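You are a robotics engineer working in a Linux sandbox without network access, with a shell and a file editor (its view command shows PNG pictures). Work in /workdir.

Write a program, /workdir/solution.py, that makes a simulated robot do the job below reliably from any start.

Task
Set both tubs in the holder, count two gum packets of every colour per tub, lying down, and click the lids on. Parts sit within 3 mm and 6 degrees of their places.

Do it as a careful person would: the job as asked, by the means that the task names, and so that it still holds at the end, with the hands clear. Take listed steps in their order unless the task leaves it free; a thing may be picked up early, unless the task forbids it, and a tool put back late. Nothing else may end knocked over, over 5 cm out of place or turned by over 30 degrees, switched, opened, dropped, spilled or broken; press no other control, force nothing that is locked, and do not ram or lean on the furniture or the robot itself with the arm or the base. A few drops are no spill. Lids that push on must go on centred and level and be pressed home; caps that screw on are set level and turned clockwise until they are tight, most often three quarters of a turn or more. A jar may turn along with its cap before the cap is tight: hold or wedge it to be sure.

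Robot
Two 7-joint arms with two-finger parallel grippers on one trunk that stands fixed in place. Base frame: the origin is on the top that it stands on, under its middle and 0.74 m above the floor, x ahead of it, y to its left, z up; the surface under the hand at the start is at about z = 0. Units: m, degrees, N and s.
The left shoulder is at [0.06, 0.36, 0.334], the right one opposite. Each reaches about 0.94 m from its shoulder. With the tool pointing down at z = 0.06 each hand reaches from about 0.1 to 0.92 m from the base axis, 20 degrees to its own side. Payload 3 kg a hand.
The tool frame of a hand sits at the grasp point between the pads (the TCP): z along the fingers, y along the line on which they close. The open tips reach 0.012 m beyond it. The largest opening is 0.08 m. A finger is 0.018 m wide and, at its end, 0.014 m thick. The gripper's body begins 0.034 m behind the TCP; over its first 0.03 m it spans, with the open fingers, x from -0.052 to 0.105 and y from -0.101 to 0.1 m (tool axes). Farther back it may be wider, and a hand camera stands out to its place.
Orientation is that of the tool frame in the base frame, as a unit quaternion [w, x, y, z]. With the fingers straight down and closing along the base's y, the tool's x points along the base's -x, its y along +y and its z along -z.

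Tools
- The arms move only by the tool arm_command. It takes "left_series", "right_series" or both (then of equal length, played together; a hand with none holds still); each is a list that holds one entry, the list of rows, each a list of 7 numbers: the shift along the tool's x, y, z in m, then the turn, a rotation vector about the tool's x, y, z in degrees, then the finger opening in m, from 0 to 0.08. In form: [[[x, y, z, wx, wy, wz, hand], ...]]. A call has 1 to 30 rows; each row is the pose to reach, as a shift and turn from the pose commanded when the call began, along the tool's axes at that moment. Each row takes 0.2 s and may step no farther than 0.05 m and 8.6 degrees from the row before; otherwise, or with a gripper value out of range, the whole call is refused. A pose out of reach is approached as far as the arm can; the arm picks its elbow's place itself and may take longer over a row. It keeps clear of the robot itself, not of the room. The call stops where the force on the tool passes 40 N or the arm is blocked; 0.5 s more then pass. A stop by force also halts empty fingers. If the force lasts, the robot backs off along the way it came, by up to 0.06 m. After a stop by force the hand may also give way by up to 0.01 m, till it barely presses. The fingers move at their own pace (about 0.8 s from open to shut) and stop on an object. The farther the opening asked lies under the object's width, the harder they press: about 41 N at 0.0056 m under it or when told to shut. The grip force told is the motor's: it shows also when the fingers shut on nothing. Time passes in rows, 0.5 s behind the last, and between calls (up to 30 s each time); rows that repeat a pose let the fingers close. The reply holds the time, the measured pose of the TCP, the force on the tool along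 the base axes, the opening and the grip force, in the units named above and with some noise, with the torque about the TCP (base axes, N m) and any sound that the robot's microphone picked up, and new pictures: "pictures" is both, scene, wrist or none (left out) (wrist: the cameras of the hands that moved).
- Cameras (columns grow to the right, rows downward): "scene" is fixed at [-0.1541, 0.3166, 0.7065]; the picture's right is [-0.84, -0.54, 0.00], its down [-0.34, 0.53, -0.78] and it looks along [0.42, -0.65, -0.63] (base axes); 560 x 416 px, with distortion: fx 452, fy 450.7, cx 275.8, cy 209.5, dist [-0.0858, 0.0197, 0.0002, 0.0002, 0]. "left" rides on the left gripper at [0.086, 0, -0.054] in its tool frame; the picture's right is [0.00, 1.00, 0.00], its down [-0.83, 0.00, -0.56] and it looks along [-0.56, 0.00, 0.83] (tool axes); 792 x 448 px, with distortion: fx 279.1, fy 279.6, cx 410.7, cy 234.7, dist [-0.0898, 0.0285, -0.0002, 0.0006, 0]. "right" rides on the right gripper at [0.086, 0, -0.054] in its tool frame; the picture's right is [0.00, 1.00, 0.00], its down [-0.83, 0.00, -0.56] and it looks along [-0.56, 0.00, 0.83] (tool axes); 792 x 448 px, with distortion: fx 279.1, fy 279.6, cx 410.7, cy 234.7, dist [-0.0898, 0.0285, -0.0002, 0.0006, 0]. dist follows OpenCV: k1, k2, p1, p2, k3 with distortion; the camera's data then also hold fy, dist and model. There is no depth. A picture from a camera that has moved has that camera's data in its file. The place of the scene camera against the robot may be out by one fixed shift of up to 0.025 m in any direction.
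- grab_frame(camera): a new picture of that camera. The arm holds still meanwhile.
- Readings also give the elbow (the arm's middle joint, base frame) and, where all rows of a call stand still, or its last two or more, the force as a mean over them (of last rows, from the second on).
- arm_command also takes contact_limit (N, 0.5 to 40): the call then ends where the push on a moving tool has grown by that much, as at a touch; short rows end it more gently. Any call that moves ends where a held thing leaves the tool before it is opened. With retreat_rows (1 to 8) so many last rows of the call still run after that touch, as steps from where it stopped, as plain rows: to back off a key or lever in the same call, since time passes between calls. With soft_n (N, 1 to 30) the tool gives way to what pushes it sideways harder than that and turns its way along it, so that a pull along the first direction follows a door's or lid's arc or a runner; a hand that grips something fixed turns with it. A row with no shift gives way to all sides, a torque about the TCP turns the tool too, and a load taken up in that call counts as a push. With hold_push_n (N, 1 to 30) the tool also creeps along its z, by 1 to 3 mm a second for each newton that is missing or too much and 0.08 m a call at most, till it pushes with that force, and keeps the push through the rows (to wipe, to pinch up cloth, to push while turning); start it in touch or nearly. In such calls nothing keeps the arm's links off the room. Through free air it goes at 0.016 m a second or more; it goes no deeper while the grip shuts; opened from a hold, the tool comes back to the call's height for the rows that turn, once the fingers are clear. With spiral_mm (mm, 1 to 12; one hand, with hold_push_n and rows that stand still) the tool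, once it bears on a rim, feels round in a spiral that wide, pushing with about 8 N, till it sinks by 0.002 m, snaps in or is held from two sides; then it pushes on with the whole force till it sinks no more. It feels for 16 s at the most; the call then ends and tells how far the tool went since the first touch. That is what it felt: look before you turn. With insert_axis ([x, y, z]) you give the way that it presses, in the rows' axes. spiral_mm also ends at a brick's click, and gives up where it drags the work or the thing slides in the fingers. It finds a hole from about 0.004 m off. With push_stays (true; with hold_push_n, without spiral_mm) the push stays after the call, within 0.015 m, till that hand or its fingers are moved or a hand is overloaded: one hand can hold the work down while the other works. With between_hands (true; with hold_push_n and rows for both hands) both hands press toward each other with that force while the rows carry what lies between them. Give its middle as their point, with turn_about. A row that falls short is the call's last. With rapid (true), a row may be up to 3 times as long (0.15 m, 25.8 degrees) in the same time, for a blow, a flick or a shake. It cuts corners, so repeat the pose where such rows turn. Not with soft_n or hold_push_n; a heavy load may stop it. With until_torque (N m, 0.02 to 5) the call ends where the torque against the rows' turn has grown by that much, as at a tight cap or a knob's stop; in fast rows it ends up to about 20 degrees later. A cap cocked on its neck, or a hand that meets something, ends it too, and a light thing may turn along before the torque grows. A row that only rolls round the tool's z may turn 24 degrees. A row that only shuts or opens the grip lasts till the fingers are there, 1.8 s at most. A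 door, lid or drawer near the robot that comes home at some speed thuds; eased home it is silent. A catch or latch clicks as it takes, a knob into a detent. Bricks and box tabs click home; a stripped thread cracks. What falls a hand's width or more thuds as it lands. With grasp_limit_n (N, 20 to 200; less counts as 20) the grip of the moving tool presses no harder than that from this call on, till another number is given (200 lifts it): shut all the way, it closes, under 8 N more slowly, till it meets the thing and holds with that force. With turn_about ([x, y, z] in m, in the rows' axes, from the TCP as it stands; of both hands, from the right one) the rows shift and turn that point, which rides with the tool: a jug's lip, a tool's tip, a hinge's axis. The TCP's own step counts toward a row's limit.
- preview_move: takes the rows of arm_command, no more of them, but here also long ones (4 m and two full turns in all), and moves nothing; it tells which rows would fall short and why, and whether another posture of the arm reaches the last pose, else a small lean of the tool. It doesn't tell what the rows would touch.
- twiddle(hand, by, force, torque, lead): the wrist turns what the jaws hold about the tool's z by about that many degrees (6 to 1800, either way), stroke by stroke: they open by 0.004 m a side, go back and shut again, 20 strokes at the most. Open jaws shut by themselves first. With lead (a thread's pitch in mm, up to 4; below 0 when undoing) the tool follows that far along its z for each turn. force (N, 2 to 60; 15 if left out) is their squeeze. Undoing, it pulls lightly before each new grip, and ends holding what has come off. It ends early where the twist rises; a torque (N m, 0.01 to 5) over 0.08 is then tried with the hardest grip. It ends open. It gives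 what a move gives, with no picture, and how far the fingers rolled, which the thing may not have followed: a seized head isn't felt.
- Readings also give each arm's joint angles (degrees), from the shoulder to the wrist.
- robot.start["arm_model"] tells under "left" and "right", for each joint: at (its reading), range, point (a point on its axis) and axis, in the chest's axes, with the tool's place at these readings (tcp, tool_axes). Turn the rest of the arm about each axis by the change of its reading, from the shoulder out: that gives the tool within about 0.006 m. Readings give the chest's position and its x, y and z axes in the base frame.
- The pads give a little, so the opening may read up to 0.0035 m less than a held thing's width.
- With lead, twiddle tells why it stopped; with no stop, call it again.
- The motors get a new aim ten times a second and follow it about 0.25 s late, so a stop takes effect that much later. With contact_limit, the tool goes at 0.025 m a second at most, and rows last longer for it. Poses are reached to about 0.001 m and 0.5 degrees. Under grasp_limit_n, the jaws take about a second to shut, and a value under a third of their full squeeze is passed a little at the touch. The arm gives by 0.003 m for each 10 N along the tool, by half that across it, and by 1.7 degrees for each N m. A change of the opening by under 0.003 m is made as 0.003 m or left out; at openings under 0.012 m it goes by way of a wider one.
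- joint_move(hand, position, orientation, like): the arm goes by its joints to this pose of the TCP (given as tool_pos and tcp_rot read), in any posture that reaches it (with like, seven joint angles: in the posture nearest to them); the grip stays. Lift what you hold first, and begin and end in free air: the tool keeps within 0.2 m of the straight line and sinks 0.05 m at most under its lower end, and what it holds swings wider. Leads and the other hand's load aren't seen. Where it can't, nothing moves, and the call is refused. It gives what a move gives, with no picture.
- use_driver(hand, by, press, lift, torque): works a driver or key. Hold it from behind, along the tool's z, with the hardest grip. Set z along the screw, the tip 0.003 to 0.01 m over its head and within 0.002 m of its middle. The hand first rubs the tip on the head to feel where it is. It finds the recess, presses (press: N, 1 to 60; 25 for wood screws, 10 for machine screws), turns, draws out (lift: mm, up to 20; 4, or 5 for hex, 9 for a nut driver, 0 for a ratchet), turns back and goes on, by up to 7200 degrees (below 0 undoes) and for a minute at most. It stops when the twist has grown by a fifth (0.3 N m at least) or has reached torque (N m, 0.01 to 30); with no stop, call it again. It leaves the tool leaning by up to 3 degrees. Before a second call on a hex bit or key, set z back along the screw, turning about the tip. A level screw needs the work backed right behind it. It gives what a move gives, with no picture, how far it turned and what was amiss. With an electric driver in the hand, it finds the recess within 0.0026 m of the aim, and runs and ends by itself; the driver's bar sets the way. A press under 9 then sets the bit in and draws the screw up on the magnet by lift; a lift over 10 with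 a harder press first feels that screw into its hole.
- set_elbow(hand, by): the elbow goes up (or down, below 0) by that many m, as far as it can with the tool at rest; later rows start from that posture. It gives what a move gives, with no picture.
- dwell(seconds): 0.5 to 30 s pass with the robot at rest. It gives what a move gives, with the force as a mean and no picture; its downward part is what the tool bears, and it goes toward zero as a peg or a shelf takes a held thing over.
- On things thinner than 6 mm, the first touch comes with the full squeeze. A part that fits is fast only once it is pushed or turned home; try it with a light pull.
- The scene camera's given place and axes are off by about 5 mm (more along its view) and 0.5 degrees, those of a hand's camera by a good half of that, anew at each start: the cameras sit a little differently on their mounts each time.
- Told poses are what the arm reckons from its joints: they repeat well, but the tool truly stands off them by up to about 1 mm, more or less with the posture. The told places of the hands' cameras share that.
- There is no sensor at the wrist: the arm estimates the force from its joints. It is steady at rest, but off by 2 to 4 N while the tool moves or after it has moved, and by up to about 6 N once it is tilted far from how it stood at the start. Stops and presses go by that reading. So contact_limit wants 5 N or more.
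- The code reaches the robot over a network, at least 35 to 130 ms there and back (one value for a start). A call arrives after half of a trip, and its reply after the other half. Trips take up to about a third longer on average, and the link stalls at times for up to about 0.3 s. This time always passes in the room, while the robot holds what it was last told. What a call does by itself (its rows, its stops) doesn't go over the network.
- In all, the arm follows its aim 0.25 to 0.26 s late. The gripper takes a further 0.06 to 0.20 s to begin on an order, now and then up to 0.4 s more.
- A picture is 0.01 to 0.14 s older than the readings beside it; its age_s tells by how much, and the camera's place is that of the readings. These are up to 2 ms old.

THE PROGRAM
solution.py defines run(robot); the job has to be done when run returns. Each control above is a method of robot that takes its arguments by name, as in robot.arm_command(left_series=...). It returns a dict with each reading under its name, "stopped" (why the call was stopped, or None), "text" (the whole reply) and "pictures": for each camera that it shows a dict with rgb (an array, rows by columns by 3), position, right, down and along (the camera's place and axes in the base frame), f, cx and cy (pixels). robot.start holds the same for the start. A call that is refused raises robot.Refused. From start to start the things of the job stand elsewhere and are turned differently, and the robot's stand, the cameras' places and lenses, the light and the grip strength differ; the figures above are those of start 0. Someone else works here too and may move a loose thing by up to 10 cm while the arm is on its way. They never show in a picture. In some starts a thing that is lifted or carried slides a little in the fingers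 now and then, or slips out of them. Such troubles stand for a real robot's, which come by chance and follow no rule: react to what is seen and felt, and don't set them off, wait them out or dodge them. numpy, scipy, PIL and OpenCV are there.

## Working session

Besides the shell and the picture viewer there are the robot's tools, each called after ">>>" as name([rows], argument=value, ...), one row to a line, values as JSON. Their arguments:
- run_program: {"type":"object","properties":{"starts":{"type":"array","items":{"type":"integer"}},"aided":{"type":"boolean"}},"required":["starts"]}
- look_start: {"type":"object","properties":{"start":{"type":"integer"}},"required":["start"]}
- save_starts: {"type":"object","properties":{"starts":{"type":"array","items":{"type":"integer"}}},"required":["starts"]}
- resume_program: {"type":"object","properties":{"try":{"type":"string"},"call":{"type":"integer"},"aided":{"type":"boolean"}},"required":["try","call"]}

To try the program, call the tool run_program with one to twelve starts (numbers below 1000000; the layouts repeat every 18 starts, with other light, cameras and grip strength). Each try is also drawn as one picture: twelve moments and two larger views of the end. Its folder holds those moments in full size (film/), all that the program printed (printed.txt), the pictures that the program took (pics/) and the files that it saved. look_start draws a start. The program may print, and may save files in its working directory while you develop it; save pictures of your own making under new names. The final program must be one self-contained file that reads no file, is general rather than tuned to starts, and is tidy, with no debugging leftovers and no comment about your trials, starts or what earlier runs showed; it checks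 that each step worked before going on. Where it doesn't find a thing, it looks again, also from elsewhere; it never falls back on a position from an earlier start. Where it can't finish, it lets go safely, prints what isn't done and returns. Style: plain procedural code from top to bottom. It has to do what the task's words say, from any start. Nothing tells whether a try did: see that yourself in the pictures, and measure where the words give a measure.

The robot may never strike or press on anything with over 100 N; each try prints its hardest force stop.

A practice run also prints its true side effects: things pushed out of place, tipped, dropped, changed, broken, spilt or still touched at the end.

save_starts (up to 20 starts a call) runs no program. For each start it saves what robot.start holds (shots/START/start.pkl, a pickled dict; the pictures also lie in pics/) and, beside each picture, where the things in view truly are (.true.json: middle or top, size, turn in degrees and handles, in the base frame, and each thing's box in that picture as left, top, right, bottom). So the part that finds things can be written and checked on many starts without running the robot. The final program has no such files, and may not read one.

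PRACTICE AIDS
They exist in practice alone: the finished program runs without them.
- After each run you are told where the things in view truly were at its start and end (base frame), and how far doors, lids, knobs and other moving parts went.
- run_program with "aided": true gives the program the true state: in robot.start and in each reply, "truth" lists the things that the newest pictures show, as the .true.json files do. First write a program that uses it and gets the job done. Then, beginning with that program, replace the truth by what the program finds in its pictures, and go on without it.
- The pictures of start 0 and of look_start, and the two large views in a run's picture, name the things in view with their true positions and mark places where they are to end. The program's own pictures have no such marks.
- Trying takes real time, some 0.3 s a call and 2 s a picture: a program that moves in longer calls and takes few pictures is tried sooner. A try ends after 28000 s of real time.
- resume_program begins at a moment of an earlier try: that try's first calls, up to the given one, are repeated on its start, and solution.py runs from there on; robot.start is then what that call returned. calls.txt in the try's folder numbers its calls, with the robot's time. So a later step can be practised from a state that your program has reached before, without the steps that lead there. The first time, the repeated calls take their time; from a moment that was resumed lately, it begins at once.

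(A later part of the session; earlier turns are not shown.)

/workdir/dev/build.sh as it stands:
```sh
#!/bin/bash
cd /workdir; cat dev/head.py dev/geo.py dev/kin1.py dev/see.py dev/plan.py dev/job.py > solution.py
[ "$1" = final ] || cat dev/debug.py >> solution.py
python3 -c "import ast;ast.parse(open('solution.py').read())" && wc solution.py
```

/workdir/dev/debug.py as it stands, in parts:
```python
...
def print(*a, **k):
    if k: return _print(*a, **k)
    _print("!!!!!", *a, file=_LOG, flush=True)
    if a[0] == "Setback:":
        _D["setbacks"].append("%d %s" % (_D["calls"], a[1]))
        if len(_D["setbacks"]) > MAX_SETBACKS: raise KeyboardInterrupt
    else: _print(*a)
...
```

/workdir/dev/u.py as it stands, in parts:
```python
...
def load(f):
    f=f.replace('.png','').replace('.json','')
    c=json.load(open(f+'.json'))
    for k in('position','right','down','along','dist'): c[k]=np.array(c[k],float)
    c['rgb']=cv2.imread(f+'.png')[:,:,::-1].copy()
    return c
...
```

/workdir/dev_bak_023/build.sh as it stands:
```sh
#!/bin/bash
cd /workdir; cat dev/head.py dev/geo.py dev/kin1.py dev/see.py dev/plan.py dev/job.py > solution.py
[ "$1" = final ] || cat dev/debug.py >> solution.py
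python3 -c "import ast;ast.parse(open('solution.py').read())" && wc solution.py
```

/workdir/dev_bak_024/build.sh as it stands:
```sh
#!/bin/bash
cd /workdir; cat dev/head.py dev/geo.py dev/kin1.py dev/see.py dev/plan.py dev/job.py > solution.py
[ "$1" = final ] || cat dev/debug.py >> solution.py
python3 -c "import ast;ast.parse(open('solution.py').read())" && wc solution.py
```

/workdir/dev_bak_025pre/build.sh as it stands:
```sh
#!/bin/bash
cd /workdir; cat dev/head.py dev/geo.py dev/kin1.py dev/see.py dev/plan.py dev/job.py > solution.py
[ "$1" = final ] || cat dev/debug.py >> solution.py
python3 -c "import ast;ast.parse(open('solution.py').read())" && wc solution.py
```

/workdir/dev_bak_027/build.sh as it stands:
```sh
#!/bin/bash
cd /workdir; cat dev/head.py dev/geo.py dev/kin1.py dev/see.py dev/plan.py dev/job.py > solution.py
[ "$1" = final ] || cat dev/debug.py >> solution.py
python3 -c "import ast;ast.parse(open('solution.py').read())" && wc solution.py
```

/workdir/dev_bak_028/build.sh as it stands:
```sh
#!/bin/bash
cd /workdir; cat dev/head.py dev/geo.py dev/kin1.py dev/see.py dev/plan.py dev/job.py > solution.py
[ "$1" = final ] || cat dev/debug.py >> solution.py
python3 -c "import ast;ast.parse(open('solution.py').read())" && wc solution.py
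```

```bash
cd /workdir; sed -n 1,420p dev/job.py
```

```text
# ---------------------------------------------------------------- moving

class Setback(Exception):
    """A step did not work as planned."""


def note(reply):
    for hand, arm in ARMS.items():
        w, *vector = reply[hand + "_tcp_rot"]
        arm["tool"] = moved(*reply[hand + "_tool_pos"])
        arm["tool"][:3, :3] = Rotation.from_quat([*vector, w]).as_matrix()
        arm.update(joints=np.array(reply[hand + "_joint angles"], float), opening=reply[hand + "_opening"], force=reply[hand + "_ft_force"])
        arm.setdefault("aim", arm["tool"])
    LINK["reply"] = reply
    sounds = re.findall("snap|pop", str(reply.get("heard")))
    if sounds:
        LINK["clicked"] = sounds[-1] == "snap"


def width_fits(hand, width):
    return max(0.6 * width, width - 0.004) < ARMS[hand]["opening"] + 0.001 < width + 0.005


def check_load(hand):
    arm = ARMS[hand]
    if arm["load"] and ("held thing left" in str(LINK["reply"]["stopped"]) or not width_fits(hand, arm["load"]["width"])):
        thing, arm["load"] = arm["load"]["thing"], None
        thing.update(pose=None, near=arm["tool"])
        raise Setback(f"the {thing['kind']} is not in the {hand} hand")


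def glide(hand, *stops, opening=None, step=0.03, rest=0, **options):
    """Moves the tool in straight lines through the stops; tells whether it got to the last."""
    arm = ARMS[hand]
    arm["order"] = arm["order"] if opening is None else opening
    poses = []
    for start, end in zip((arm["aim"],) + stops, stops or (arm["aim"],)):
        change = difference(start, end)
        poses += between(start, end, int(max(norm(change[:3]) / 1000 / step, norm(change[3:]) / 6)) + 1)
    poses += poses[-1:] * rest
    for first in range(0, len(poses), 30):
        batch = poses[first:first + 30]
        rows = [[*(difference(arm["aim"], pose) / (1000, 1000, 1000, 1, 1, 1)).tolist(), arm["order"]] for pose in batch]
        note(LINK["robot"].arm_command(**{hand + "_series": [rows]}, **options))
        short = (LINK["reply"]["stopped"] or "out of reach" in LINK["reply"]["text"] or "hold_push_n" in options
                 or apart(arm["tool"], batch[-1]) > 0.004)
        arm["aim"] = arm["tool"] if short else batch[-1]
        if "blocked" in str(LINK["reply"]["stopped"]):
            arm["barred"].append(arm["joints"])
        check_load(hand)
        if short:
            return False
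    return True


def go(hand, *stops, **options):
    if not glide(hand, *stops, **options):
        raise Setback(f"the {hand} hand was held up")


def hop(hand, joints):
    """One move by the joints; tells whether the robot took it. A posture that it refuses is tried with the elbow swung."""
    arm, tool = ARMS[hand], link_frames(hand, joints)[-1][0]
    *vector, w = Rotation.from_matrix(tool[:3, :3]).as_quat().tolist()
    swung = postures(hand, tool, joints[6] + np.arange(-40, 41, 8))
    swung = sorted((other for other in swung if 5 < abs(other - joints).max() < 60
                    and arm_room(hand, other, obstacles(), ARMS[OTHER[hand]]["joints"])[0] > 0.005), key=lambda other: norm(other - joints))
    for like in [joints] + swung[:4]:
        try:
            note(LINK["robot"].joint_move(hand=hand, position=tool[:3, 3].tolist(), orientation=[w, *vector], like=like.tolist()))
        except LINK["robot"].Refused:
            continue
        arm["aim"] = arm["tool"] if LINK["reply"]["stopped"] else tool
        check_load(hand)
        if LINK["reply"]["stopped"]:
            arm["refused"].append(np.array([arm["joints"], joints]))
            raise Setback(f"the {hand} arm was held up")
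        return True
    arm["refused"].append(np.array([arm["joints"], joints]))
    return False


def travel(hand, joints):
    """Brings the arm to this posture, with the other one out of the way."""
    arm = ARMS[hand]
    if norm(difference(arm["tool"], link_frames(hand, joints)[-1][0])) < 6 and abs(arm["joints"] - joints).max() < 25:
        return
    if joints is not PARKED:
        travel(OTHER[hand], PARKED)
    for _ in range(3):
        route = plan_route(hand, joints)
        if route is None:
            break
        if all(hop(hand, via) for via in route):
            return
    arm["barred"].append(joints)
    raise Setback(f"the {hand} arm has no clear way")


def rise(hand, height=HOVER):
    """Lifts the hand straight up; near an arm's foot it also backs away from it."""
    tool = ARMS[hand]["aim"]
    if tool[2, 3] < height - 0.005:
        ways = [[ready, moved(z=height - hover[2, 3]) @ hover] for _, (hover, ready, _) in approaches(tool)]
        ways = [way[1:] if height - tool[2, 3] < READY else way for way in ways]
        glide(hand, *max(ways, key=lambda way: min(tool_room(way[-1:], ARMS[hand]["opening"], MAST_BOXES)[0], 0.01)))


def lower(hand, tool, limit=7):
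    """Goes down slowly till the load touches; gives how far above this pose that is."""
    for _ in range(2):
        glide(hand, moved(z=-0.004) @ tool, step=0.003, contact_limit=limit)
        height = ARMS[hand]["tool"][2, 3] - tool[2, 3]
        if height < 0.003:
            break
    return height


def feel_down(hand, above, below, shifts):
    """Goes down; where something is in the way, it tries again at the next of the shifts. Gives the one that was free, or None."""
    for shift in shifts:
        go(hand, shift @ above, rest=1)
        if glide(hand, shift @ below, step=0.005, rest=1, contact_limit=8):
            return shift
        above = moved(z=ARMS[hand]["tool"][2, 3] + 0.006 - below[2, 3]) @ below
        go(hand, shift @ above)
    return None


def feel_round(hand, force, width):
    """Presses the load down, feeling in a spiral for the place where it sinks."""
    glide(hand, rest=2, hold_push_n=force, spiral_mm=width, insert_axis=(-ARMS[hand]["aim"][2, :3]).tolist())


def let_go(hand, opening):
    ARMS[hand]["load"] = None
    glide(hand, opening=opening, rest=1)


# ---------------------------------------------------------------- looking

def snap(hand, opening=None):
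    glide(hand, opening=opening, rest=1, pictures="wrist")
    arm = ARMS[hand]
    arm["aim"] = arm["tool"]
    return make_view(hand, LINK["reply"]["pictures"][hand], arm["tool"], arm["opening"])


def look(hand, opening=None):
    return bare(snap(hand, opening))


def survey(x, pitch):
    """Pictures of the whole table from high up."""
    views = []
    for hand, y in (("left", 0.68), ("left", 0.42), ("left", 0.14), ("right", -0.12), ("right", -0.4), ("right", -0.68)):
        joints, cost = best_posture(hand, [down(0.44, 0, pitch, x=x, y=y)], obstacles())
        if np.isfinite(cost):
            travel(hand, joints)
            views.append(snap(hand, 0.08))
    for hand in HANDS:
        if hand not in MOUNT:
            calibrate(hand, views)
    return [bare(view) for view in views]


def around(pose, reach=0.15):
    x, y = pose[:2, 3]
    return max(x - reach, -0.15), min(x + reach, 0.85), max(y - reach, -1.1), min(y + reach, 1.1)


def is_other(thing, pose):
    """Whether a thing that shows at this pose is another one of the kind, which is known already."""
    gap = 0.015 if thing["kind"] in PACKETS else 0.04
    return any(colour_of(other) == colour_of(thing) and apart(other["pose"], pose) < gap for other in all_but(thing))


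def masked(views, things):
    """The views without these things and without what lies beyond the table."""
    return [without(view, [solid(thing) for thing in things] + TABLE["beyond"], 1) for view in views]


def large_things(*ignored):
    return [thing for thing in all_but(*ignored) if thing["kind"] not in PACKETS]


def refit(thing, views, freedom=ON_TABLE, near=False):
    """Brings the thing's pose up to date from these views; tells whether they show it. near: it has just been seen there."""
    model, packet = MODELS[thing["kind"]], thing["kind"] in PACKETS
    plain = not packet and lies_flat(thing) and not tipped(thing["pose"])
    views = masked(views, large_things(thing)) if plain else views
    needed = model["close"] * (0.6 if near else 1)
    pose, support = fit_outline(views, thing["pose"], model["outlines"][:1 if tipped(thing["pose"]) else 2], freedom, (10, 5, 2))
    if support < 0.7 and not near and plain:
        for found in find(views, thing["kind"], around(thing["pose"])):
            other, better = fit_outline(views, found["pose"], model["outlines"], reaches=(4, 2))
            if better > support + 0.1 and not is_other(thing, other):
                pose, support = turned_like(other, thing["pose"]), better
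    if support >= needed:
        place(thing, pose)
    return support >= needed


def views_from(looks):
    for hand, joints in looks:
        try:
            travel(hand, joints)
        except Setback:
            continue
        yield snap(hand, 0.08)


def close_views(spot, count=3):
    """Views of a spot from near by, from one side after another."""
    return (bare(view) for view in views_from(plan_looks(spot)[:count]))


def confirm(thing):
    return any(refit(thing, [view]) for view in close_views(thing["pose"], 2))


def tune(hand, holder):
    """Settles the camera's mount, and where the holder stands as this arm reckons."""
    looks = sorted(plan_looks(holder["pose"], [hand])[:5], key=lambda look: look[1][6])
    views = list(views_from(looks))
    if len(views) > 1:
        seen = calibrate_finely(hand, views, holder["pose"], [solid(thing) for thing in large_things(holder)])
        if not holder.get("tuned"):
            holder.update(pose=seen, tuned=True)
        ARMS[hand]["offset"] = seen @ inv(holder["pose"])


def read_rack(rack, least=1):
    """Finds the rack's exact pose and the colours of the packets in it, from at least so many views."""
    THINGS[:] = [thing for thing in THINGS if thing.get("on") is not rack]
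    views = []
    for view in close_views(rack["pose"]):
        if refit(rack, [view]):
            views.append(view)
            colours = [colour_at(views, rack["pose"] @ slot) for slot in SLOTS]
            if all(colours) and len(views) >= least:
                break
    if views:
        THINGS.extend({"kind": colour, "pose": rack["pose"] @ slot, "on": rack} for colour, slot in zip(colours, SLOTS) if colour)
    return bool(views)


def wall_at(x):
    return moved(x + 0.3, 0, 0.5), np.array([0.3, 2, 1])


def lay_out(views):
    """Notes the room and the large things as the views show them; gives the tubs that came next in likeness."""
    THINGS[:] = find(views, "card", WORK_AREA)[:2]
    wall = max([solid(card)[:, 0].max() for card in THINGS], default=WORK_AREA[1])
    measure_table(views, wall)
    for kind, count in (("rack", 2), ("holder", 1), ("lid", 2), ("tub", 2)):
        found = find(masked(views, THINGS), kind, TABLE["area"])
        THINGS.extend(found[:count])
    FIXED[:] = clutter(masked(views, THINGS)) + [wall_at(wall)]
    return found[count:]


def find_everything():
    views = []
    for x, pitch in SURVEYS:
        views += survey(x, pitch)
        spare_tubs = lay_out(views)
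        for tub in things_of("tub"):
            while not confirm(tub):
                if not spare_tubs:
                    forget(tub)
                    break
                tub.update(spare_tubs.pop(0))
        if len(things_of("rack", "holder", "lid", "tub")) == 7 and confirm(*things_of("holder")):
            holder, = things_of("holder")
            holder["pose"] = turned_like(holder["pose"], frame("z", 90))
            for hand in sorted(HANDS, key=hand_change):
                tune(hand, holder)
            if all(read_rack(rack) for rack in things_of("rack")):
                if any(len(things_of(colour)) != 4 for colour in ROW):
                    for rack in things_of("rack"):
                        read_rack(rack, 3)
                return
    raise Setback("not all the parts are to be seen")


def colour_of(packet):
    return packet["kind"].split()[-1]


def forget(thing):
    THINGS[:] = [other for other in THINGS if other is not thing]


def places_to_look(thing):
    """Where a thing was last, and then where else something like it shows from high up."""
    yield thing["near"]
    for way in SURVEYS:
        yield from lumps(masked(survey(*way), all_but(thing)), MODELS[thing["kind"]], around(thing["near"], 0.35))[:2]


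def make_out(thing, spot):
    """Looks at a spot from several sides; gives the thing as it shows there, or None."""
    views, area, kind = list(close_views(spot, 5)), around(spot, 0.2), thing["kind"].split()[-1]
    if len(views) < 2:
        return None
    alone = masked(views, all_but(thing))
    bedded = masked(views, [other for other in all_but(thing) if other["kind"] not in BEDS.get(kind, ())])
    if kind == "rack":
        found = find(alone, kind, area)
    else:
        found = [fit_any_way(bedded, lie, middle) for middle in lumps(alone if kind == "tub" else bedded, MODELS[kind], area)
                 for lie in ((kind, "flat " + kind) if kind in ROW else (kind,))]
    return max((guess for guess in found if guess and not is_other(thing, guess["pose"])), key=lambda guess: guess["sure"], default=None)


def find_again(thing):
    """Looks for a thing that is not where it was. A packet that left the hand near a tub and is nowhere outside lies in that tub."""
    near, packet = thing["near"], thing["kind"] in PACKETS
    thing["on"] = None
    for spot in places_to_look(thing):
        found = make_out(thing, spot)
        if found and apart(found["pose"], spot) > 0.06:
            found = make_out(thing, found["pose"])
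        if found:
            thing.update(found, failed=[])
            if thing["kind"] != "rack" or read_rack(thing):
                return
            thing["pose"] = None
    forget(thing)
    tubs = [tub for tub in things_of("tub") if packet and "goal" in tub and near[2, 3] > 0.03 and apart(tub["pose"], near) < 0.1]
    if not tubs:
        raise Setback(f"a {thing['kind']} is lost")
    min(tubs, key=lambda tub: apart(tub["pose"], near))["packets"].append(colour_of(thing))
    print(f"A {thing['kind']} packet slipped over a tub and shows nowhere outside; it is counted as lying in that tub.")


# ---------------------------------------------------------------- taking and moving things

def lose(thing):
    THINGS[:] = [other for other in THINGS if other.get("on") is not thing]
    thing.update(pose=None, near=thing["pose"])
    raise Setback(f"a {thing['kind']} is not where it was")


def sight(thing, views, near):
    """Checks the thing's pose from the hand that is to take it."""
    before, rack = thing["pose"], thing.get("on")
    rack_seen = rack and (near or refit(rack, views))
    if not refit(thing, views, SIDEWAYS if rack else ON_TABLE, near):
        if rack and not rack_seen:
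            lose(rack)
        if not rack or colour_at(views, thing["pose"]) != thing["kind"] and apart(before, thing["pose"]) < 0.012:
            lose(thing)
    change = difference(before, thing["pose"])
    if norm(change[:3]) > 12 or norm(change[3:]) > 12:
        thing["failed"] = []
        raise Setback(f"a {thing['kind']} has been moved")


def come_down(way):
    """Brings the fingers to just above the planned grip, and gives that grip's pose as the camera has it."""
    thing, hand, grip = way["thing"], way["hand"], way["grip"]
    thing.setdefault("failed", []).append(way["name"])
    travel(hand, way["joints"])
    sight(thing, [look(hand, grip["opening"])], near=False)
    go(hand, moved(z=READY) @ thing["pose"] @ grip["tool"])
    sight(thing, [look(hand)], near=True)
    tool = thing["pose"] @ grip["tool"]
    if tool_room([tool], grip["opening"], obstacles(thing))[0] < 0:
        raise Setback(f"there is no room at the {thing['kind']}")
    return tool


def shut(hand, thing, grip):
    glide(hand, opening=0)
    if not width_fits(hand, grip["width"]):
        glide(hand, opening=grip["opening"])
        lose(thing)


def touch_down(hand, tool, lift):
    """Lowers the hand till the fingertips touch, as they are to at this pose; then lifts it by so much."""
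    go(hand, moved(z=0.012) @ tool, step=0.006, rest=1, contact_limit=8)
    if glide(hand, moved(z=-0.008) @ tool, step=0.002, contact_limit=6) or ARMS[hand]["tool"][2, 3] > tool[2, 3] + 0.005:
        raise Setback("the fingertips did not touch as planned")
    glide(hand, moved(z=lift) @ ARMS[hand]["aim"])


def take(way):
    thing, hand, grip = way["thing"], way["hand"], way["grip"]
    tool = come_down(way)
    if grip["sink"]:
        touch_down(hand, moved(z=-grip["sink"]) @ tool, 0.001)
    else:
        go(hand, moved(z=0.022) @ tool, tool, step=0.006, rest=1, contact_limit=8)
    shut(hand, thing, grip)
    ARMS[hand]["load"] = {"thing": thing, "hold": grip["hold"], "width": grip["width"]}
    thing.update(pose=None, on=None, failed=[])
    go(hand, moved(z=0.012) @ tool, step=0.006)
    rise(hand, max(HOVER, tool[2, 3] + 0.05))


def bring_over(hand, goal):
    """Carries the load to above the goal; gives the pose that it is to take there, as this arm reckons."""
    arm, load = ARMS[hand], ARMS[hand]["load"]
    for _ in range(4):
        way, barred = plan_put(hand, load["thing"], load["hold"], goal), len(arm["barred"])
        if not np.isfinite(way["cost"]):
            break
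        try:
            travel(hand, way["joints"])
        except Setback:
            if len(arm["barred"]) > barred and arm["load"]:
                continue
            raise
        return arm["offset"] @ goal["pose"] @ frame("z", way["turn"])
```

```bash
cd /workdir; python3 - <<'EOF'
import json,glob
for f in sorted(glob.glob('runs/030_start316/pics/*.json'))[:86]:
    d=json.load(open(f)); print(f.split('/')[-1][:-5], [round(x,3) for x in d['position']], end=' | ')
EOF
echo; python3 -c "
import json;d=json.load(open('runs/030_start316/pics/465_left.json'));print(d)"
```

```text
000_left [0.391, 0.23, 0.361] | 000_right [0.538, -0.214, 0.312] | 000_scene [0.017, -0.811, 0.778] | 010_left [0.301, 0.681, 0.522] | 012_left [0.301, 0.421, 0.522] | 015_left [0.302, 0.141, 0.523] | 022_right [0.3, -0.121, 0.522] | 025_right [0.299, -0.4, 0.523] | 027_right [0.3, -0.68, 0.523] | 031_right [0.586, 0.263, 0.255] | 034_right [0.536, -0.25, 0.255] | 036_right [0.425, -0.131, 0.254] | 039_right [0.396, -0.056, 0.255] | 041_right [0.427, -0.131, 0.254] | 044_right [0.396, -0.206, 0.255] | 046_right [0.321, -0.237, 0.255] | 049_right [0.215, -0.131, 0.255] | 058_left [0.321, -0.236, 0.255] | 061_left [0.427, -0.13, 0.254] | 063_left [0.322, -0.024, 0.254] | 066_left [0.246, -0.054, 0.254] | 068_left [0.215, -0.13, 0.254] | 071_left [0.343, -0.366, 0.254] | 073_left [0.392, 0.095, 0.255] | 076_left [0.516, -0.24, 0.194] | 078_left [0.516, -0.238, 0.14] | 091_left [0.543, 0.314, 0.194] | 094_left [0.541, 0.315, 0.141] | 107_left [0.338, -0.285, 0.181] | 109_left [0.303, -0.302, 0.112] | 125_left [0.414, -0.181, 0.167] | 129_left [0.188, -0.416, 0.193] | 131_left [0.187, -0.419, 0.122] | 139_left [0.235, -0.181, 0.179] | 150_left [0.235, -0.182, 0.18] | 152_left [0.195, -0.338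, 0.194] | 155_left [0.199, -0.341, 0.123] | 161_left [0.235, -0.182, 0.179] | 172_left [0.236, -0.181, 0.179] | 175_left [0.323, 0.136, 0.195] | 177_left [0.321, 0.138, 0.124] | 184_left [0.235, -0.181, 0.179] | 196_left [0.235, -0.182, 0.18] | 198_left [0.18, 0.029, 0.194] | 200_left [0.181, 0.028, 0.123] | 207_left [0.408, -0.181, 0.18] | 217_left [0.408, -0.181, 0.179] | 220_left [0.41, 0.129, 0.194] | 222_left [0.411, 0.128, 0.123] | 228_left [0.235, -0.181, 0.179] | 239_left [0.235, -0.182, 0.179] | 241_left [0.235, 0.097, 0.194] | 243_left [0.236, 0.095, 0.123] | 250_left [0.408, -0.181, 0.179] | 262_left [0.408, -0.181, 0.18] | 264_left [0.431, 0.086, 0.194] | 266_left [0.431, 0.085, 0.123] | 273_left [0.235, -0.181, 0.179] | 282_left [0.235, -0.183, 0.18] | 284_left [0.338, -0.349, 0.182] | 290_left [0.303, -0.353, 0.172] | 292_left [0.301, -0.354, 0.101] | 307_left [0.418, -0.077, 0.156] | 309_left [0.275, -0.414, 0.194] | 311_left [0.276, -0.413, 0.109] | 319_left [0.307, -0.414, 0.194] | 323_left [0.326, -0.427, 0.171] | 325_left [0.322, -0.425, 0.1] | 331_left [0.418, -0.077, 0.157] | 342_left [0.418, -0.077, 0.157] | 344_left [0.237, -0.292, 0.194] | 346_left [0.229, -0.295, 0.123] | 352_left [0.408, -0.078, 0.179] | 366_left [0.407, -0.075, 0.179] | 376_right [0.215, 0.135, 0.195] | 378_right [0.216, 0.137, 0.124] | 384_right [0.406, -0.078, 0.18] | 396_right [0.406, -0.079, 0.179] | 398_right [0.302, 0.176, 0.194] | 400_right [0.301, 0.175, 0.124] | 406_right [0.406, -0.079, 0.179] | 417_right [0.406, -0.078, 0.18] | 424_left [0.395, -0.395, 0.195] | 426_left [0.393, -0.395, 0.123] | 433_left [0.408, -0.078, 0.179] | 443_left [0.407, -0.076, 0.18] | 
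{'position': [0.4071, -0.0775, 0.1793], 'right': [0.0049, -1.0, 0.0017], 'down': [-0.8289, -0.0031, 0.5594], 'along': [-0.5594, -0.0042, -0.8289], 'f': 279.1, 'cx': 410.7, 'cy': 234.7, 'fy': 279.6, 'dist': [-0.0898, 0.0285, -0.0002, 0.0006, 0], 'model': 'radial', 'age_s': 0.045}
```

```bash
cd /workdir; dev/build.sh; python3 - <<'EOF'
import cv2,numpy as np
ims=[cv2.imread(f'runs/030_start316/pics/{n}_left.png') for n in (284,290,292,309)]
cv2.imwrite('v/a.png',np.vstack([np.hstack(ims[:2]),np.hstack(ims[2:])]))
EOF
```

```text
 1921 12594 97598 solution.py
```

View /workdir/v/a.png

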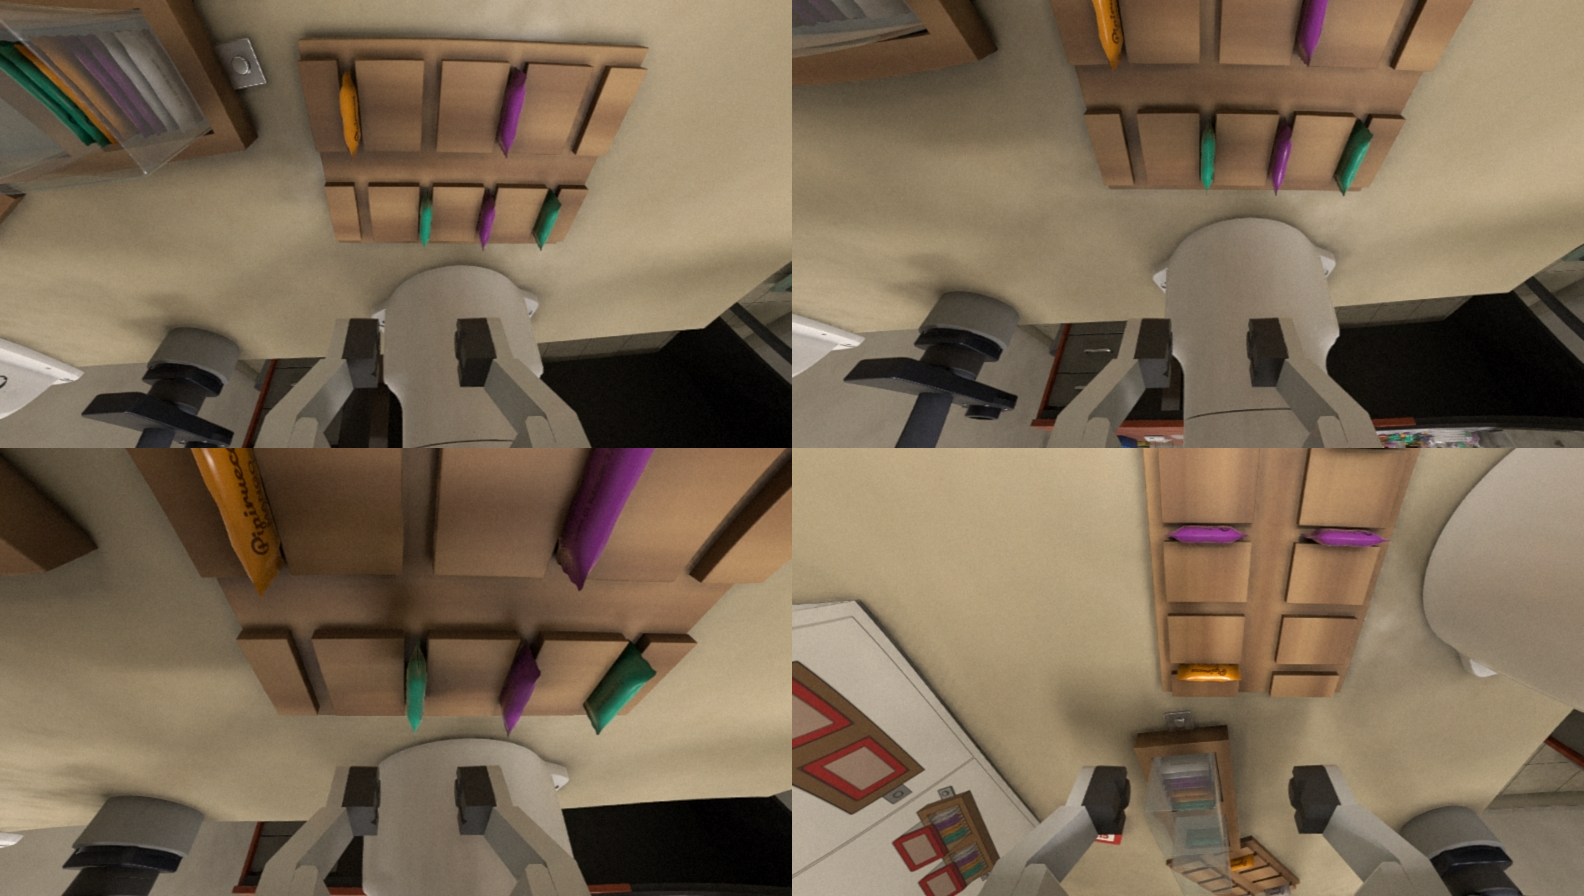

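>>> run_program(starts=[316,312,319,320,321], aided=true)

```text
start 316: the program ran to its end; ended at 832 s after 486 calls; force stops 0; side effects: none; picture: runs/031_start316/film.png
truly, at the start (base frame, m): clear gum tub middle [0.482, 0.265, 0.033], turned 39.0 degrees; thick gum packet middle [0.208, -0.293, 0.019], turned -7.0 degrees; thick gum packet middle [0.202, -0.338, 0.019], turned -7.0 degrees; thick gum packet middle [0.28, 0.017, 0.019], turned 25.0 degrees; thick gum packet middle [0.312, 0.133, 0.019], turned 25.0 degrees; thick gum packet middle [0.332, 0.091, 0.019], turned 25.0 degrees; thick gum packet middle [0.351, 0.049, 0.019], turned 25.0 degrees; thick gum packet middle [0.242, 0.1, 0.019], turned 25.0 degrees; clear gum tub middle [0.432, -0.248, 0.033], turned 5.0 degrees; thick gum packet middle [0.192, -0.43, 0.019], turned -7.0 degrees; thick gum packet middle [0.269, -0.439, 0.019], turned -7.0 degrees; thick gum packet middle [0.285, -0.302, 0.019], turned -7.0 degrees; thick gum packet middle [0.28, -0.347, 0.019], turned -7.0 degrees; thick gum packet middle [0.197, -0.384, 0.019], turned -7.0 degrees; thick gum packet middle [0.275, -0.393, 0.019], turned -7.0 degrees; thick gum packet middle [0.261, 0.058, 0.019], turned 25.0 degrees
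truly, at the end (base frame, m): clear gum tub middle [0.319, -0.182, 0.041], turned -90.0 degrees; thick gum packet middle [0.32, -0.047, 0.023], turned 0.0 degrees; thick gum packet middle [0.318, -0.063, 0.023], turned -179.0 degrees; thick gum packet middle [0.318, -0.198, 0.023], turned 1.0 degrees; thick gum packet middle [0.318, -0.188, 0.023], turned 0.0 degrees; thick gum packet middle [0.32, -0.101, 0.023], turned 0.0 degrees; thick gum packet middle [0.319, -0.214, 0.023], turned 1.0 degrees; clear gum tub middle [0.32, -0.078, 0.041], turned 90.0 degrees; thick gum packet middle [0.317, -0.055, 0.023], turned 0.0 degrees; thick gum packet middle [0.319, -0.072, 0.023], turned 0.0 degrees; thick gum packet middle [0.321, -0.082, 0.023], turned 0.0 degrees; thick gum packet middle [0.319, -0.093, 0.023], turned 0.0 degrees; thick gum packet middle [0.317, -0.206, 0.023], turned -179.0 degrees; thick gum packet middle [0.319, -0.109, 0.023], turned -180.0 degrees; red tub lid middle [0.32, -0.078, 0.076], turned 90.0 degrees; red tub lid middle [0.319, -0.182, 0.076], turned 90.0 degrees
Both tubs are filled and closed.
calls 486 pics 96 real 720s cpu 41s setbacks 0 []

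start 312: the program ran to its end; ended at 1000 s after 546 calls; force stops 0; side effects: none; picture: runs/031_start312/film.png
truly, at the start (base frame, m): clear gum tub middle [0.441, -0.207, 0.033], turned -133.0 degrees; thick gum packet middle [0.162, -0.574, 0.019], turned 37.0 degrees; thick gum packet middle [0.189, -0.611, 0.019], turned 37.0 degrees; thick gum packet middle [0.143, -0.211, 0.019], turned -25.0 degrees; thick gum packet middle [0.252, -0.161, 0.019], turned -25.0 degrees; thick gum packet middle [0.233, -0.202, 0.019], turned -25.0 degrees; thick gum packet middle [0.213, -0.244, 0.019], turned -25.0 degrees; thick gum packet middle [0.201, -0.086, 0.019], turned -25.0 degrees; thick gum packet middle [0.182, -0.127, 0.019], turned -25.0 degrees; clear gum tub middle [0.417, -0.377, 0.033], turned -3.0 degrees; thick gum packet middle [0.244, -0.685, 0.019], turned 37.0 degrees; thick gum packet middle [0.307, -0.638, 0.019], turned 37.0 degrees; thick gum packet middle [0.224, -0.528, 0.019], turned 37.0 degrees; thick gum packet middle [0.252, -0.565, 0.019], turned 37.0 degrees; thick gum packet middle [0.217, -0.648, 0.019], turned 37.0 degrees; thick gum packet middle [0.279, -0.602, 0.019], turned 37.0 degrees
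truly, at the end (base frame, m): clear gum tub middle [0.321, -0.279, 0.041], turned 90.0 degrees; thick gum packet middle [0.321, -0.256, 0.023], turned -180.0 degrees; thick gum packet middle [0.323, -0.272, 0.023], turned 0.0 degrees; thick gum packet middle [0.32, -0.368, 0.023], turned -1.0 degrees; thick gum packet middle [0.321, -0.399, 0.023], turned 0.0 degrees; thick gum packet middle [0.32, -0.389, 0.023], turned 1.0 degrees; thick gum packet middle [0.322, -0.407, 0.023], turned 0.0 degrees; thick gum packet middle [0.322, -0.309, 0.023], turned 0.0 degrees; clear gum tub middle [0.321, -0.383, 0.041], turned -90.0 degrees; thick gum packet middle [0.322, -0.36, 0.023], turned 0.0 degrees; thick gum packet middle [0.319, -0.351, 0.023], turned 0.0 degrees; thick gum packet middle [0.322, -0.264, 0.023], turned -180.0 degrees; thick gum packet middle [0.322, -0.378, 0.023], turned 1.0 degrees; thick gum packet middle [0.321, -0.283, 0.023], turned -179.0 degrees; thick gum packet middle [0.32, -0.293, 0.023], turned 0.0 degrees; thick gum packet middle [0.322, -0.301, 0.023], turned 0.0 degrees
Both tubs are filled and closed.
calls 546 pics 100 real 818s cpu 70s setbacks 1 ['79 a tub has been moved']

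start 319: the program ran to its end; ended at 1058 s after 560 calls; force stops 0; side effects: none; picture: runs/031_start319/film.png
truly, at the start (base frame, m): clear gum tub middle [0.397, -0.191, 0.033], turned 92.0 degrees; thick gum packet middle [0.205, -0.413, 0.019], turned -20.0 degrees; thick gum packet middle [0.189, -0.456, 0.019], turned -20.0 degrees; thick gum packet middle [0.275, -0.022, 0.019], turned 37.0 degrees; thick gum packet middle [0.281, 0.099, 0.019], turned 37.0 degrees; thick gum packet middle [0.309, 0.062, 0.019], turned 37.0 degrees; thick gum packet middle [0.337, 0.026, 0.019], turned 37.0 degrees; thick gum packet middle [0.192, 0.088, 0.019], turned 37.0 degrees; thick gum packet middle [0.22, 0.051, 0.019], turned 37.0 degrees; clear gum tub middle [0.155, -0.193, 0.033], turned -91.0 degrees; thick gum packet middle [0.158, -0.543, 0.019], turned -20.0 degrees; thick gum packet middle [0.232, -0.569, 0.019], turned -20.0 degrees; thick gum packet middle [0.278, -0.439, 0.019], turned -20.0 degrees; thick gum packet middle [0.263, -0.483, 0.019], turned -20.0 degrees; thick gum packet middle [0.174, -0.499, 0.019], turned -20.0 degrees; thick gum packet middle [0.247, -0.526, 0.019], turned -20.0 degrees
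truly, at the end (base frame, m): clear gum tub middle [0.321, -0.177, 0.041], turned -90.0 degrees; thick gum packet middle [0.322, -0.259, 0.023], turned 0.0 degrees; thick gum packet middle [0.324, -0.154, 0.023], turned 180.0 degrees; thick gum packet middle [0.321, -0.267, 0.023], turned 180.0 degrees; thick gum packet middle [0.322, -0.276, 0.023], turned 180.0 degrees; thick gum packet middle [0.322, -0.288, 0.023], turned -180.0 degrees; thick gum packet middle [0.321, -0.298, 0.023], turned 180.0 degrees; thick gum packet middle [0.321, -0.306, 0.023], turned 180.0 degrees; clear gum tub middle [0.321, -0.282, 0.041], turned 90.0 degrees; thick gum packet middle [0.32, -0.145, 0.023], turned 0.0 degrees; thick gum packet middle [0.322, -0.25, 0.023], turned 0.0 degrees; thick gum packet middle [0.319, -0.162, 0.023], turned 0.0 degrees; thick gum packet middle [0.319, -0.171, 0.023], turned 0.0 degrees; thick gum packet middle [0.322, -0.314, 0.023], turned 0.0 degrees; red tub lid middle [0.321, -0.282, 0.076], turned -90.0 degrees; red tub lid middle [0.321, -0.177, 0.076], turned 90.0 degrees
Both tubs are filled and closed.
calls 560 pics 108 real 917s cpu 111s setbacks 0 []

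start 320: the program ran to its end; ended at 900 s after 503 calls; force stops 0; side effects: none; picture: runs/031_start320/film.png
truly, at the start (base frame, m): clear gum tub middle [0.42, 0.092, 0.033], turned 30.0 degrees; thick gum packet middle [0.25, -0.317, 0.019], turned 0.0 degrees; thick gum packet middle [0.25, -0.363, 0.019], turned 0.0 degrees; thick gum packet middle [0.241, 0.109, 0.019], turned 0.0 degrees; thick gum packet middle [0.319, 0.201, 0.019], turned 0.0 degrees; thick gum packet middle [0.319, 0.155, 0.019], turned 0.0 degrees; thick gum packet middle [0.319, 0.109, 0.019], turned 0.0 degrees; thick gum packet middle [0.241, 0.247, 0.019], turned 0.0 degrees; thick gum packet middle [0.241, 0.201, 0.019], turned 0.0 degrees; clear gum tub middle [0.37, -0.106, 0.033], turned -156.0 degrees; thick gum packet middle [0.251, -0.455, 0.019], turned 0.0 degrees; thick gum packet middle [0.329, -0.455, 0.019], turned 0.0 degrees; thick gum packet middle [0.328, -0.317, 0.019], turned 0.0 degrees; thick gum packet middle [0.328, -0.363, 0.019], turned 0.0 degrees; thick gum packet middle [0.251, -0.409, 0.019], turned 0.0 degrees; thick gum packet middle [0.329, -0.409, 0.019], turned 0.0 degrees
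truly, at the end (base frame, m): clear gum tub middle [0.271, -0.027, 0.041], turned 90.0 degrees; thick gum packet middle [0.271, -0.1, 0.023], turned 0.0 degrees; thick gum packet middle [0.27, -0.108, 0.023], turned 0.0 degrees; thick gum packet middle [0.27, -0.02, 0.023], turned 0.0 degrees; thick gum packet middle [0.27, -0.012, 0.023], turned 180.0 degrees; thick gum packet middle [0.269, -0.147, 0.023], turned 0.0 degrees; thick gum packet middle [0.27, -0.137, 0.023], turned 0.0 degrees; thick gum packet middle [0.271, -0.05, 0.023], turned 0.0 degrees; thick gum packet middle [0.271, -0.155, 0.023], turned 0.0 degrees; clear gum tub middle [0.27, -0.131, 0.041], turned 90.0 degrees; thick gum packet middle [0.271, -0.004, 0.023], turned 0.0 degrees; thick gum packet middle [0.269, 0.004, 0.023], turned 0.0 degrees; thick gum packet middle [0.27, -0.116, 0.023], turned 1.0 degrees; thick gum packet middle [0.27, -0.126, 0.023], turned 0.0 degrees; thick gum packet middle [0.271, -0.032, 0.023], turned -1.0 degrees; thick gum packet middle [0.27, -0.042, 0.023], turned -180.0 degrees
Both tubs are filled and closed.
calls 503 pics 96 real 760s cpu 47s setbacks 0 []

start 321: the program ran to its end; ended at 1005 s after 529 calls; force stops 0; side effects: none; picture: runs/031_start321/film.png
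truly, at the start (base frame, m): clear gum tub middle [0.363, -0.13, 0.033], turned 8.0 degrees; thick gum packet middle [0.264, -0.286, 0.019], turned -32.0 degrees; thick gum packet middle [0.24, -0.325, 0.019], turned -32.0 degrees; thick gum packet middle [0.154, 0.117, 0.019], turned 13.0 degrees; thick gum packet middle [0.209, 0.224, 0.019], turned 13.0 degrees; thick gum packet middle [0.22, 0.179, 0.019], turned 13.0 degrees; thick gum packet middle [0.23, 0.134, 0.019], turned 13.0 degrees; thick gum packet middle [0.123, 0.251, 0.019], turned 13.0 degrees; thick gum packet middle [0.133, 0.206, 0.019], turned 13.0 degrees; clear gum tub middle [0.13, -0.123, 0.033], turned 1.0 degrees; thick gum packet middle [0.191, -0.404, 0.019], turned -32.0 degrees; thick gum packet middle [0.258, -0.444, 0.019], turned -32.0 degrees; thick gum packet middle [0.33, -0.327, 0.019], turned -32.0 degrees; thick gum packet middle [0.306, -0.366, 0.019], turned -32.0 degrees; thick gum packet middle [0.215, -0.364, 0.019], turned -32.0 degrees; thick gum packet middle [0.282, -0.405, 0.019], turned -32.0 degrees
truly, at the end (base frame, m): clear gum tub middle [0.269, -0.027, 0.041], turned 90.0 degrees; thick gum packet middle [0.269, 0.005, 0.023], turned 0.0 degrees; thick gum packet middle [0.269, -0.003, 0.023], turned -180.0 degrees; thick gum packet middle [0.269, -0.019, 0.023], turned -180.0 degrees; thick gum packet middle [0.269, -0.031, 0.023], turned 179.0 degrees; thick gum packet middle [0.27, -0.042, 0.023], turned 0.0 degrees; clear gum tub middle [0.271, -0.132, 0.041], turned -90.0 degrees; thick gum packet middle [0.269, -0.011, 0.023], turned 0.0 degrees; thick gum packet middle [0.269, -0.058, 0.023], turned -180.0 degrees; thick gum packet middle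 [0.27, -0.05, 0.023], turned 0.0 degrees; red tub lid middle [0.269, -0.027, 0.076], turned -89.0 degrees; red tub lid middle [0.271, -0.132, 0.076], turned 91.0 degrees; black tree stand middle [0.275, 0.76, 0.077], turned -90.0 degrees; lollipop middle [0.239, 0.622, 0.053], turned -16.0 degrees; lollipop middle [0.24, 0.568, 0.053], turned 21.0 degrees
Both tubs are filled and closed.
calls 529 pics 99 real 840s cpu 54s setbacks 0 []
```

```bash
cd /workdir; sed -n 235,300p runs/030_start316/calls.txt | awk '{printf "%s %s(%.1f) %s; ", $1,$2,$2-p,substr($4,1,1); p=$2}'; echo; grep -n "come_down ('green', '(0.20" -A14 runs/031_start316/log.txt | cut -c1-230 | head -60
```

```text
235 415.5(415.5) a; 236 416.5(1.0) a; 237 418.3(1.8) a; 238 420.1(1.8) a; 239 421.1(1.0) a; 240 422.7(1.6) a; 241 423.9(1.2) a; 242 425.2(1.3) a; 243 426.8(1.6) a; 244 428.2(1.4) a; 245 433.6(5.4) j; 246 434.6(1.0) a; 247 436.0(1.4) a; 248 437.4(1.4) a; 249 439.2(1.8) j; 250 440.2(1.0) j; 251 441.2(1.0) a; 252 442.6(1.4) a; 253 443.6(1.0) a; 254 446.0(2.4) a; 255 447.1(1.1) a; 256 448.1(1.0) a; 257 449.7(1.6) a; 258 452.1(2.4) j; 259 453.1(1.0) a; 260 454.8(1.7) a; 261 456.6(1.8) a; 262 457.6(1.0) a; 263 459.2(1.6) a; 264 460.4(1.2) a; 265 461.8(1.4) a; 266 463.4(1.6) a; 267 464.6(1.2) a; 268 469.8(5.2) j; 269 471.2(1.4) a; 270 472.6(1.4) a; 271 473.6(1.0) a; 272 475.4(1.8) a; 273 477.9(2.5) a; 274 478.7(0.8) a; 275 480.4(1.7) a; 276 483.0(2.6) a; 277 484.0(1.0) a; 278 485.6(1.6) a; 279 486.6(1.0) a; 280 489.2(2.6) j; 281 491.3(2.1) j; 282 492.7(1.4) a; 283 494.1(1.4) a; 284 495.1(1.0) a; 285 497.3(2.2) a; 286 498.3(1.0) a; 287 499.2(0.9) a; 288 500.6(1.4) a; 289 503.5(2.9) j; 290 504.5(1.0) a; 291 505.5(1.0) a; 292 507.3(1.8) a; 293 509.1(1.8) a; 294 510.1(1.0) a; 295 511.7(1.6) a; 296 513.3(1.6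) a; 297 514.7(1.4) a; 298 515.9(1.2) a; 299 517.5(1.6) a; 300 518.6(1.1) a; 
125:== come_down ('green', '(0.2090 -0.2923 0.0085 y173.5)', ('left', (0.028, 0, -8, 0, 0.0, 0.0), 0.8), np.float64(4.5), 'None')
126-84 t177 hop<travel joint l [0.2451, -0.2757, 0.1403] F [-0.5, 0.6, -0.6] op 0.0801 [52, 37, 24, 98, -9, 52, -109] like-off 0  
127-85 t178 snap<come_down arm_c l [0.2452, -0.2757, 0.1403] F [-0.5, 0.5, -0.6] op 0.0278 [52, 37, 24, 98, -9, 52, -109]   
128-     refit rack True [0.7, 0.7, 0.47, 0.4, 0.7] (0.2401 -0.3646 0.0000 y83.7) moved 0.7  0.2s
129-     refit green True [0.42] (0.2088 -0.2921 0.0085 y173.7) moved 0.3 err[0.8 0.9 0.0 mm 0.7 deg tilt 90] 0.0s
130-86 t180 come_down<take arm_c l [0.2085, -0.2927, 0.0684] F [0.3, 0.8, -0.3] op 0.0278 [56, 45, 23, 96, -12, 45, -105]   
131-87 t181 snap<come_down arm_c l [0.2084, -0.2924, 0.0685] F [0.6, 1.4, -0.5] op 0.0278 [56, 45, 23, 96, -12, 45, -105]   
132-     refit green True [0.43] (0.2087 -0.2930 0.0085 y174.6) moved 0.9 err[0.7 -0.0 0.0 mm 1.6 deg tilt 90] 0.0s
133-88 t183 take<fetch arm_c l [0.2091, -0.2932, 0.0355] F [0.6, 0.2, -0.8] op 0.0278 [57, 49, 21, 94, -13, 43, -104]   
134-89 t184 shut<take arm_c l [0.2092, -0.2931, 0.0354] F [0.3, 1.5, -0.3] op 0.007 [57, 49, 21, 94, -13, 43, -104]   
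135-90 t185 take<fetch arm_c l [0.2088, -0.2933, 0.0474] F [1.4, 0.2, -0.3] op 0.007 [57, 48, 22, 95, -13, 44, -104]   
136-91 t187 rise<take arm_c l [0.2453, -0.276, 0.1408] F [-0.1, 0.6, -0.4] op 0.007 [52, 37, 24, 98, -9, 52, -108]   
137-92 t188 hop<travel joint l [0.3204, -0.1819, 0.125] F [0.3, 0.2, -0.4] op 0.007 [44, 28, 19, 113, -3, 43, -116] like-off 2  
138-93 t189 feel_down<pass_rim arm_c l [0.3211, -0.1791, 0.1128] F [0.5, 1.0, 0.4] op 0.007 [45, 30, 19, 113, -4, 43, -115]   
139-94 t191 feel_down<pass_rim arm_c l [0.3208, -0.1794, 0.0906] F [-0.6, 0.8, -0.6] op 0.007 [45, 32, 18, 113, -5, 41, -115]   
```

```bash
cd /workdir; cat > solution.py <<'EOF'
def run(robot):
    print(robot.start["text"][:1500])
EOF
```

```text
(no output)
```

>>> resume_program(try="030_start316", call=247)

```text
start 316: the program ran to its end; ended at 436 s after 0 calls; force stops 1, the hardest at 40 N; side effects: none; picture: runs/032_start316/film.png
truly, at the start (base frame, m): clear gum tub middle [0.482, 0.265, 0.033], turned 39.0 degrees; thick gum packet middle [0.208, -0.293, 0.019], turned -7.0 degrees; thick gum packet middle [0.202, -0.338, 0.019], turned -7.0 degrees; thick gum packet middle [0.28, 0.017, 0.019], turned 25.0 degrees; thick gum packet middle [0.312, 0.133, 0.019], turned 25.0 degrees; thick gum packet middle [0.332, 0.091, 0.019], turned 25.0 degrees; thick gum packet middle [0.351, 0.049, 0.019], turned 25.0 degrees; thick gum packet middle [0.242, 0.1, 0.019], turned 25.0 degrees; clear gum tub middle [0.432, -0.248, 0.033], turned 5.0 degrees; thick gum packet middle [0.192, -0.43, 0.019], turned -7.0 degrees; thick gum packet middle [0.269, -0.439, 0.019], turned -7.0 degrees; thick gum packet middle [0.285, -0.302,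 0.019], turned -7.0 degrees; thick gum packet middle [0.28, -0.347, 0.019], turned -7.0 degrees; thick gum packet middle [0.197, -0.384, 0.019], turned -7.0 degrees; thick gum packet middle [0.275, -0.393, 0.019], turned -7.0 degrees; thick gum packet middle [0.261, 0.058, 0.019], turned 25.0 degrees
truly, at the end (base frame, m): clear gum tub middle [0.321, -0.183, 0.041], turned -90.0 degrees; thick gum packet middle [0.321, -0.198, 0.023], turned -179.0 degrees; thick gum packet middle [0.32, -0.19, 0.023], turned -179.0 degrees; clear gum tub middle [0.32, -0.077, 0.041], turned 90.0 degrees; thick gum packet middle [0.276, -0.397, 0.019], turned -8.0 degrees; thick gum packet middle [0.294, 0.173, 0.019], turned 25.0 degrees; red tub lid middle [0.463, -0.088, 0.008], turned 157.0 degrees; red tub lid middle [0.444, -0.549, 0.008], turned 40.0 degrees; wooden gum rack middle [0.24, -0.369, 0.007], turned -98.0 degrees; gum tub leaflet middle [0.631, -0.184, 0.133], turned -91.0 degrees; wooden gum rack middle [0.288, 0.093, 0.007], turned -65.0 degrees
t: 436.0
left_tool_pos: [0.2093, -0.341, 0.0747]
left_tcp_rot: [-0.005, 0.995, -0.065, -0.069]
left_ft_force: [-0.7, 0.1, -0.1]
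left_wrist_torque: [-0.06, -0.32, 0.08]
left_opening: 0.0278
left_gripper_force: 0.1
left_joint angles: [45.7, 60.3, 42.6, 79.4, -34.9, 57.8, -94.7]
left_elbow: [0.233, 0.1029, 0.4381]
left hand out of reach, approached as far as the arm can: row 3 (row 3: the arm would meet the robot's body; short by 0.007 m and 0.0 degrees)
right_tool_pos: [-0.0221, -0.8783, 0.2408]
right_tcp_rot: [0.039, 0.719, 0.694, 0.024]
right_ft_force: [-0.3, 0.3, 0.1]
right_wrist_torque: [0.07, -0.16, -0.06]
right_opening: 0.0801
right_gripper_force: 0.0
right_joint angles: [-143.9, 3.6, 43.9, 130.0, 3.7, 47.0, -10.6]
right_elbow: [0.0299, -0.453, 0.6459]
left joints allow a turn about the tool's z of: [20.0, -20.0]
chest position: [0.0, 0.0001, 0.3341]
chest axes: [[1.0, 0.0, 0.0], [0.0, 1.0, 0.0], [0.0, 0.0, 1.0]]
stops so far: 1, the hardest at 40 N
```

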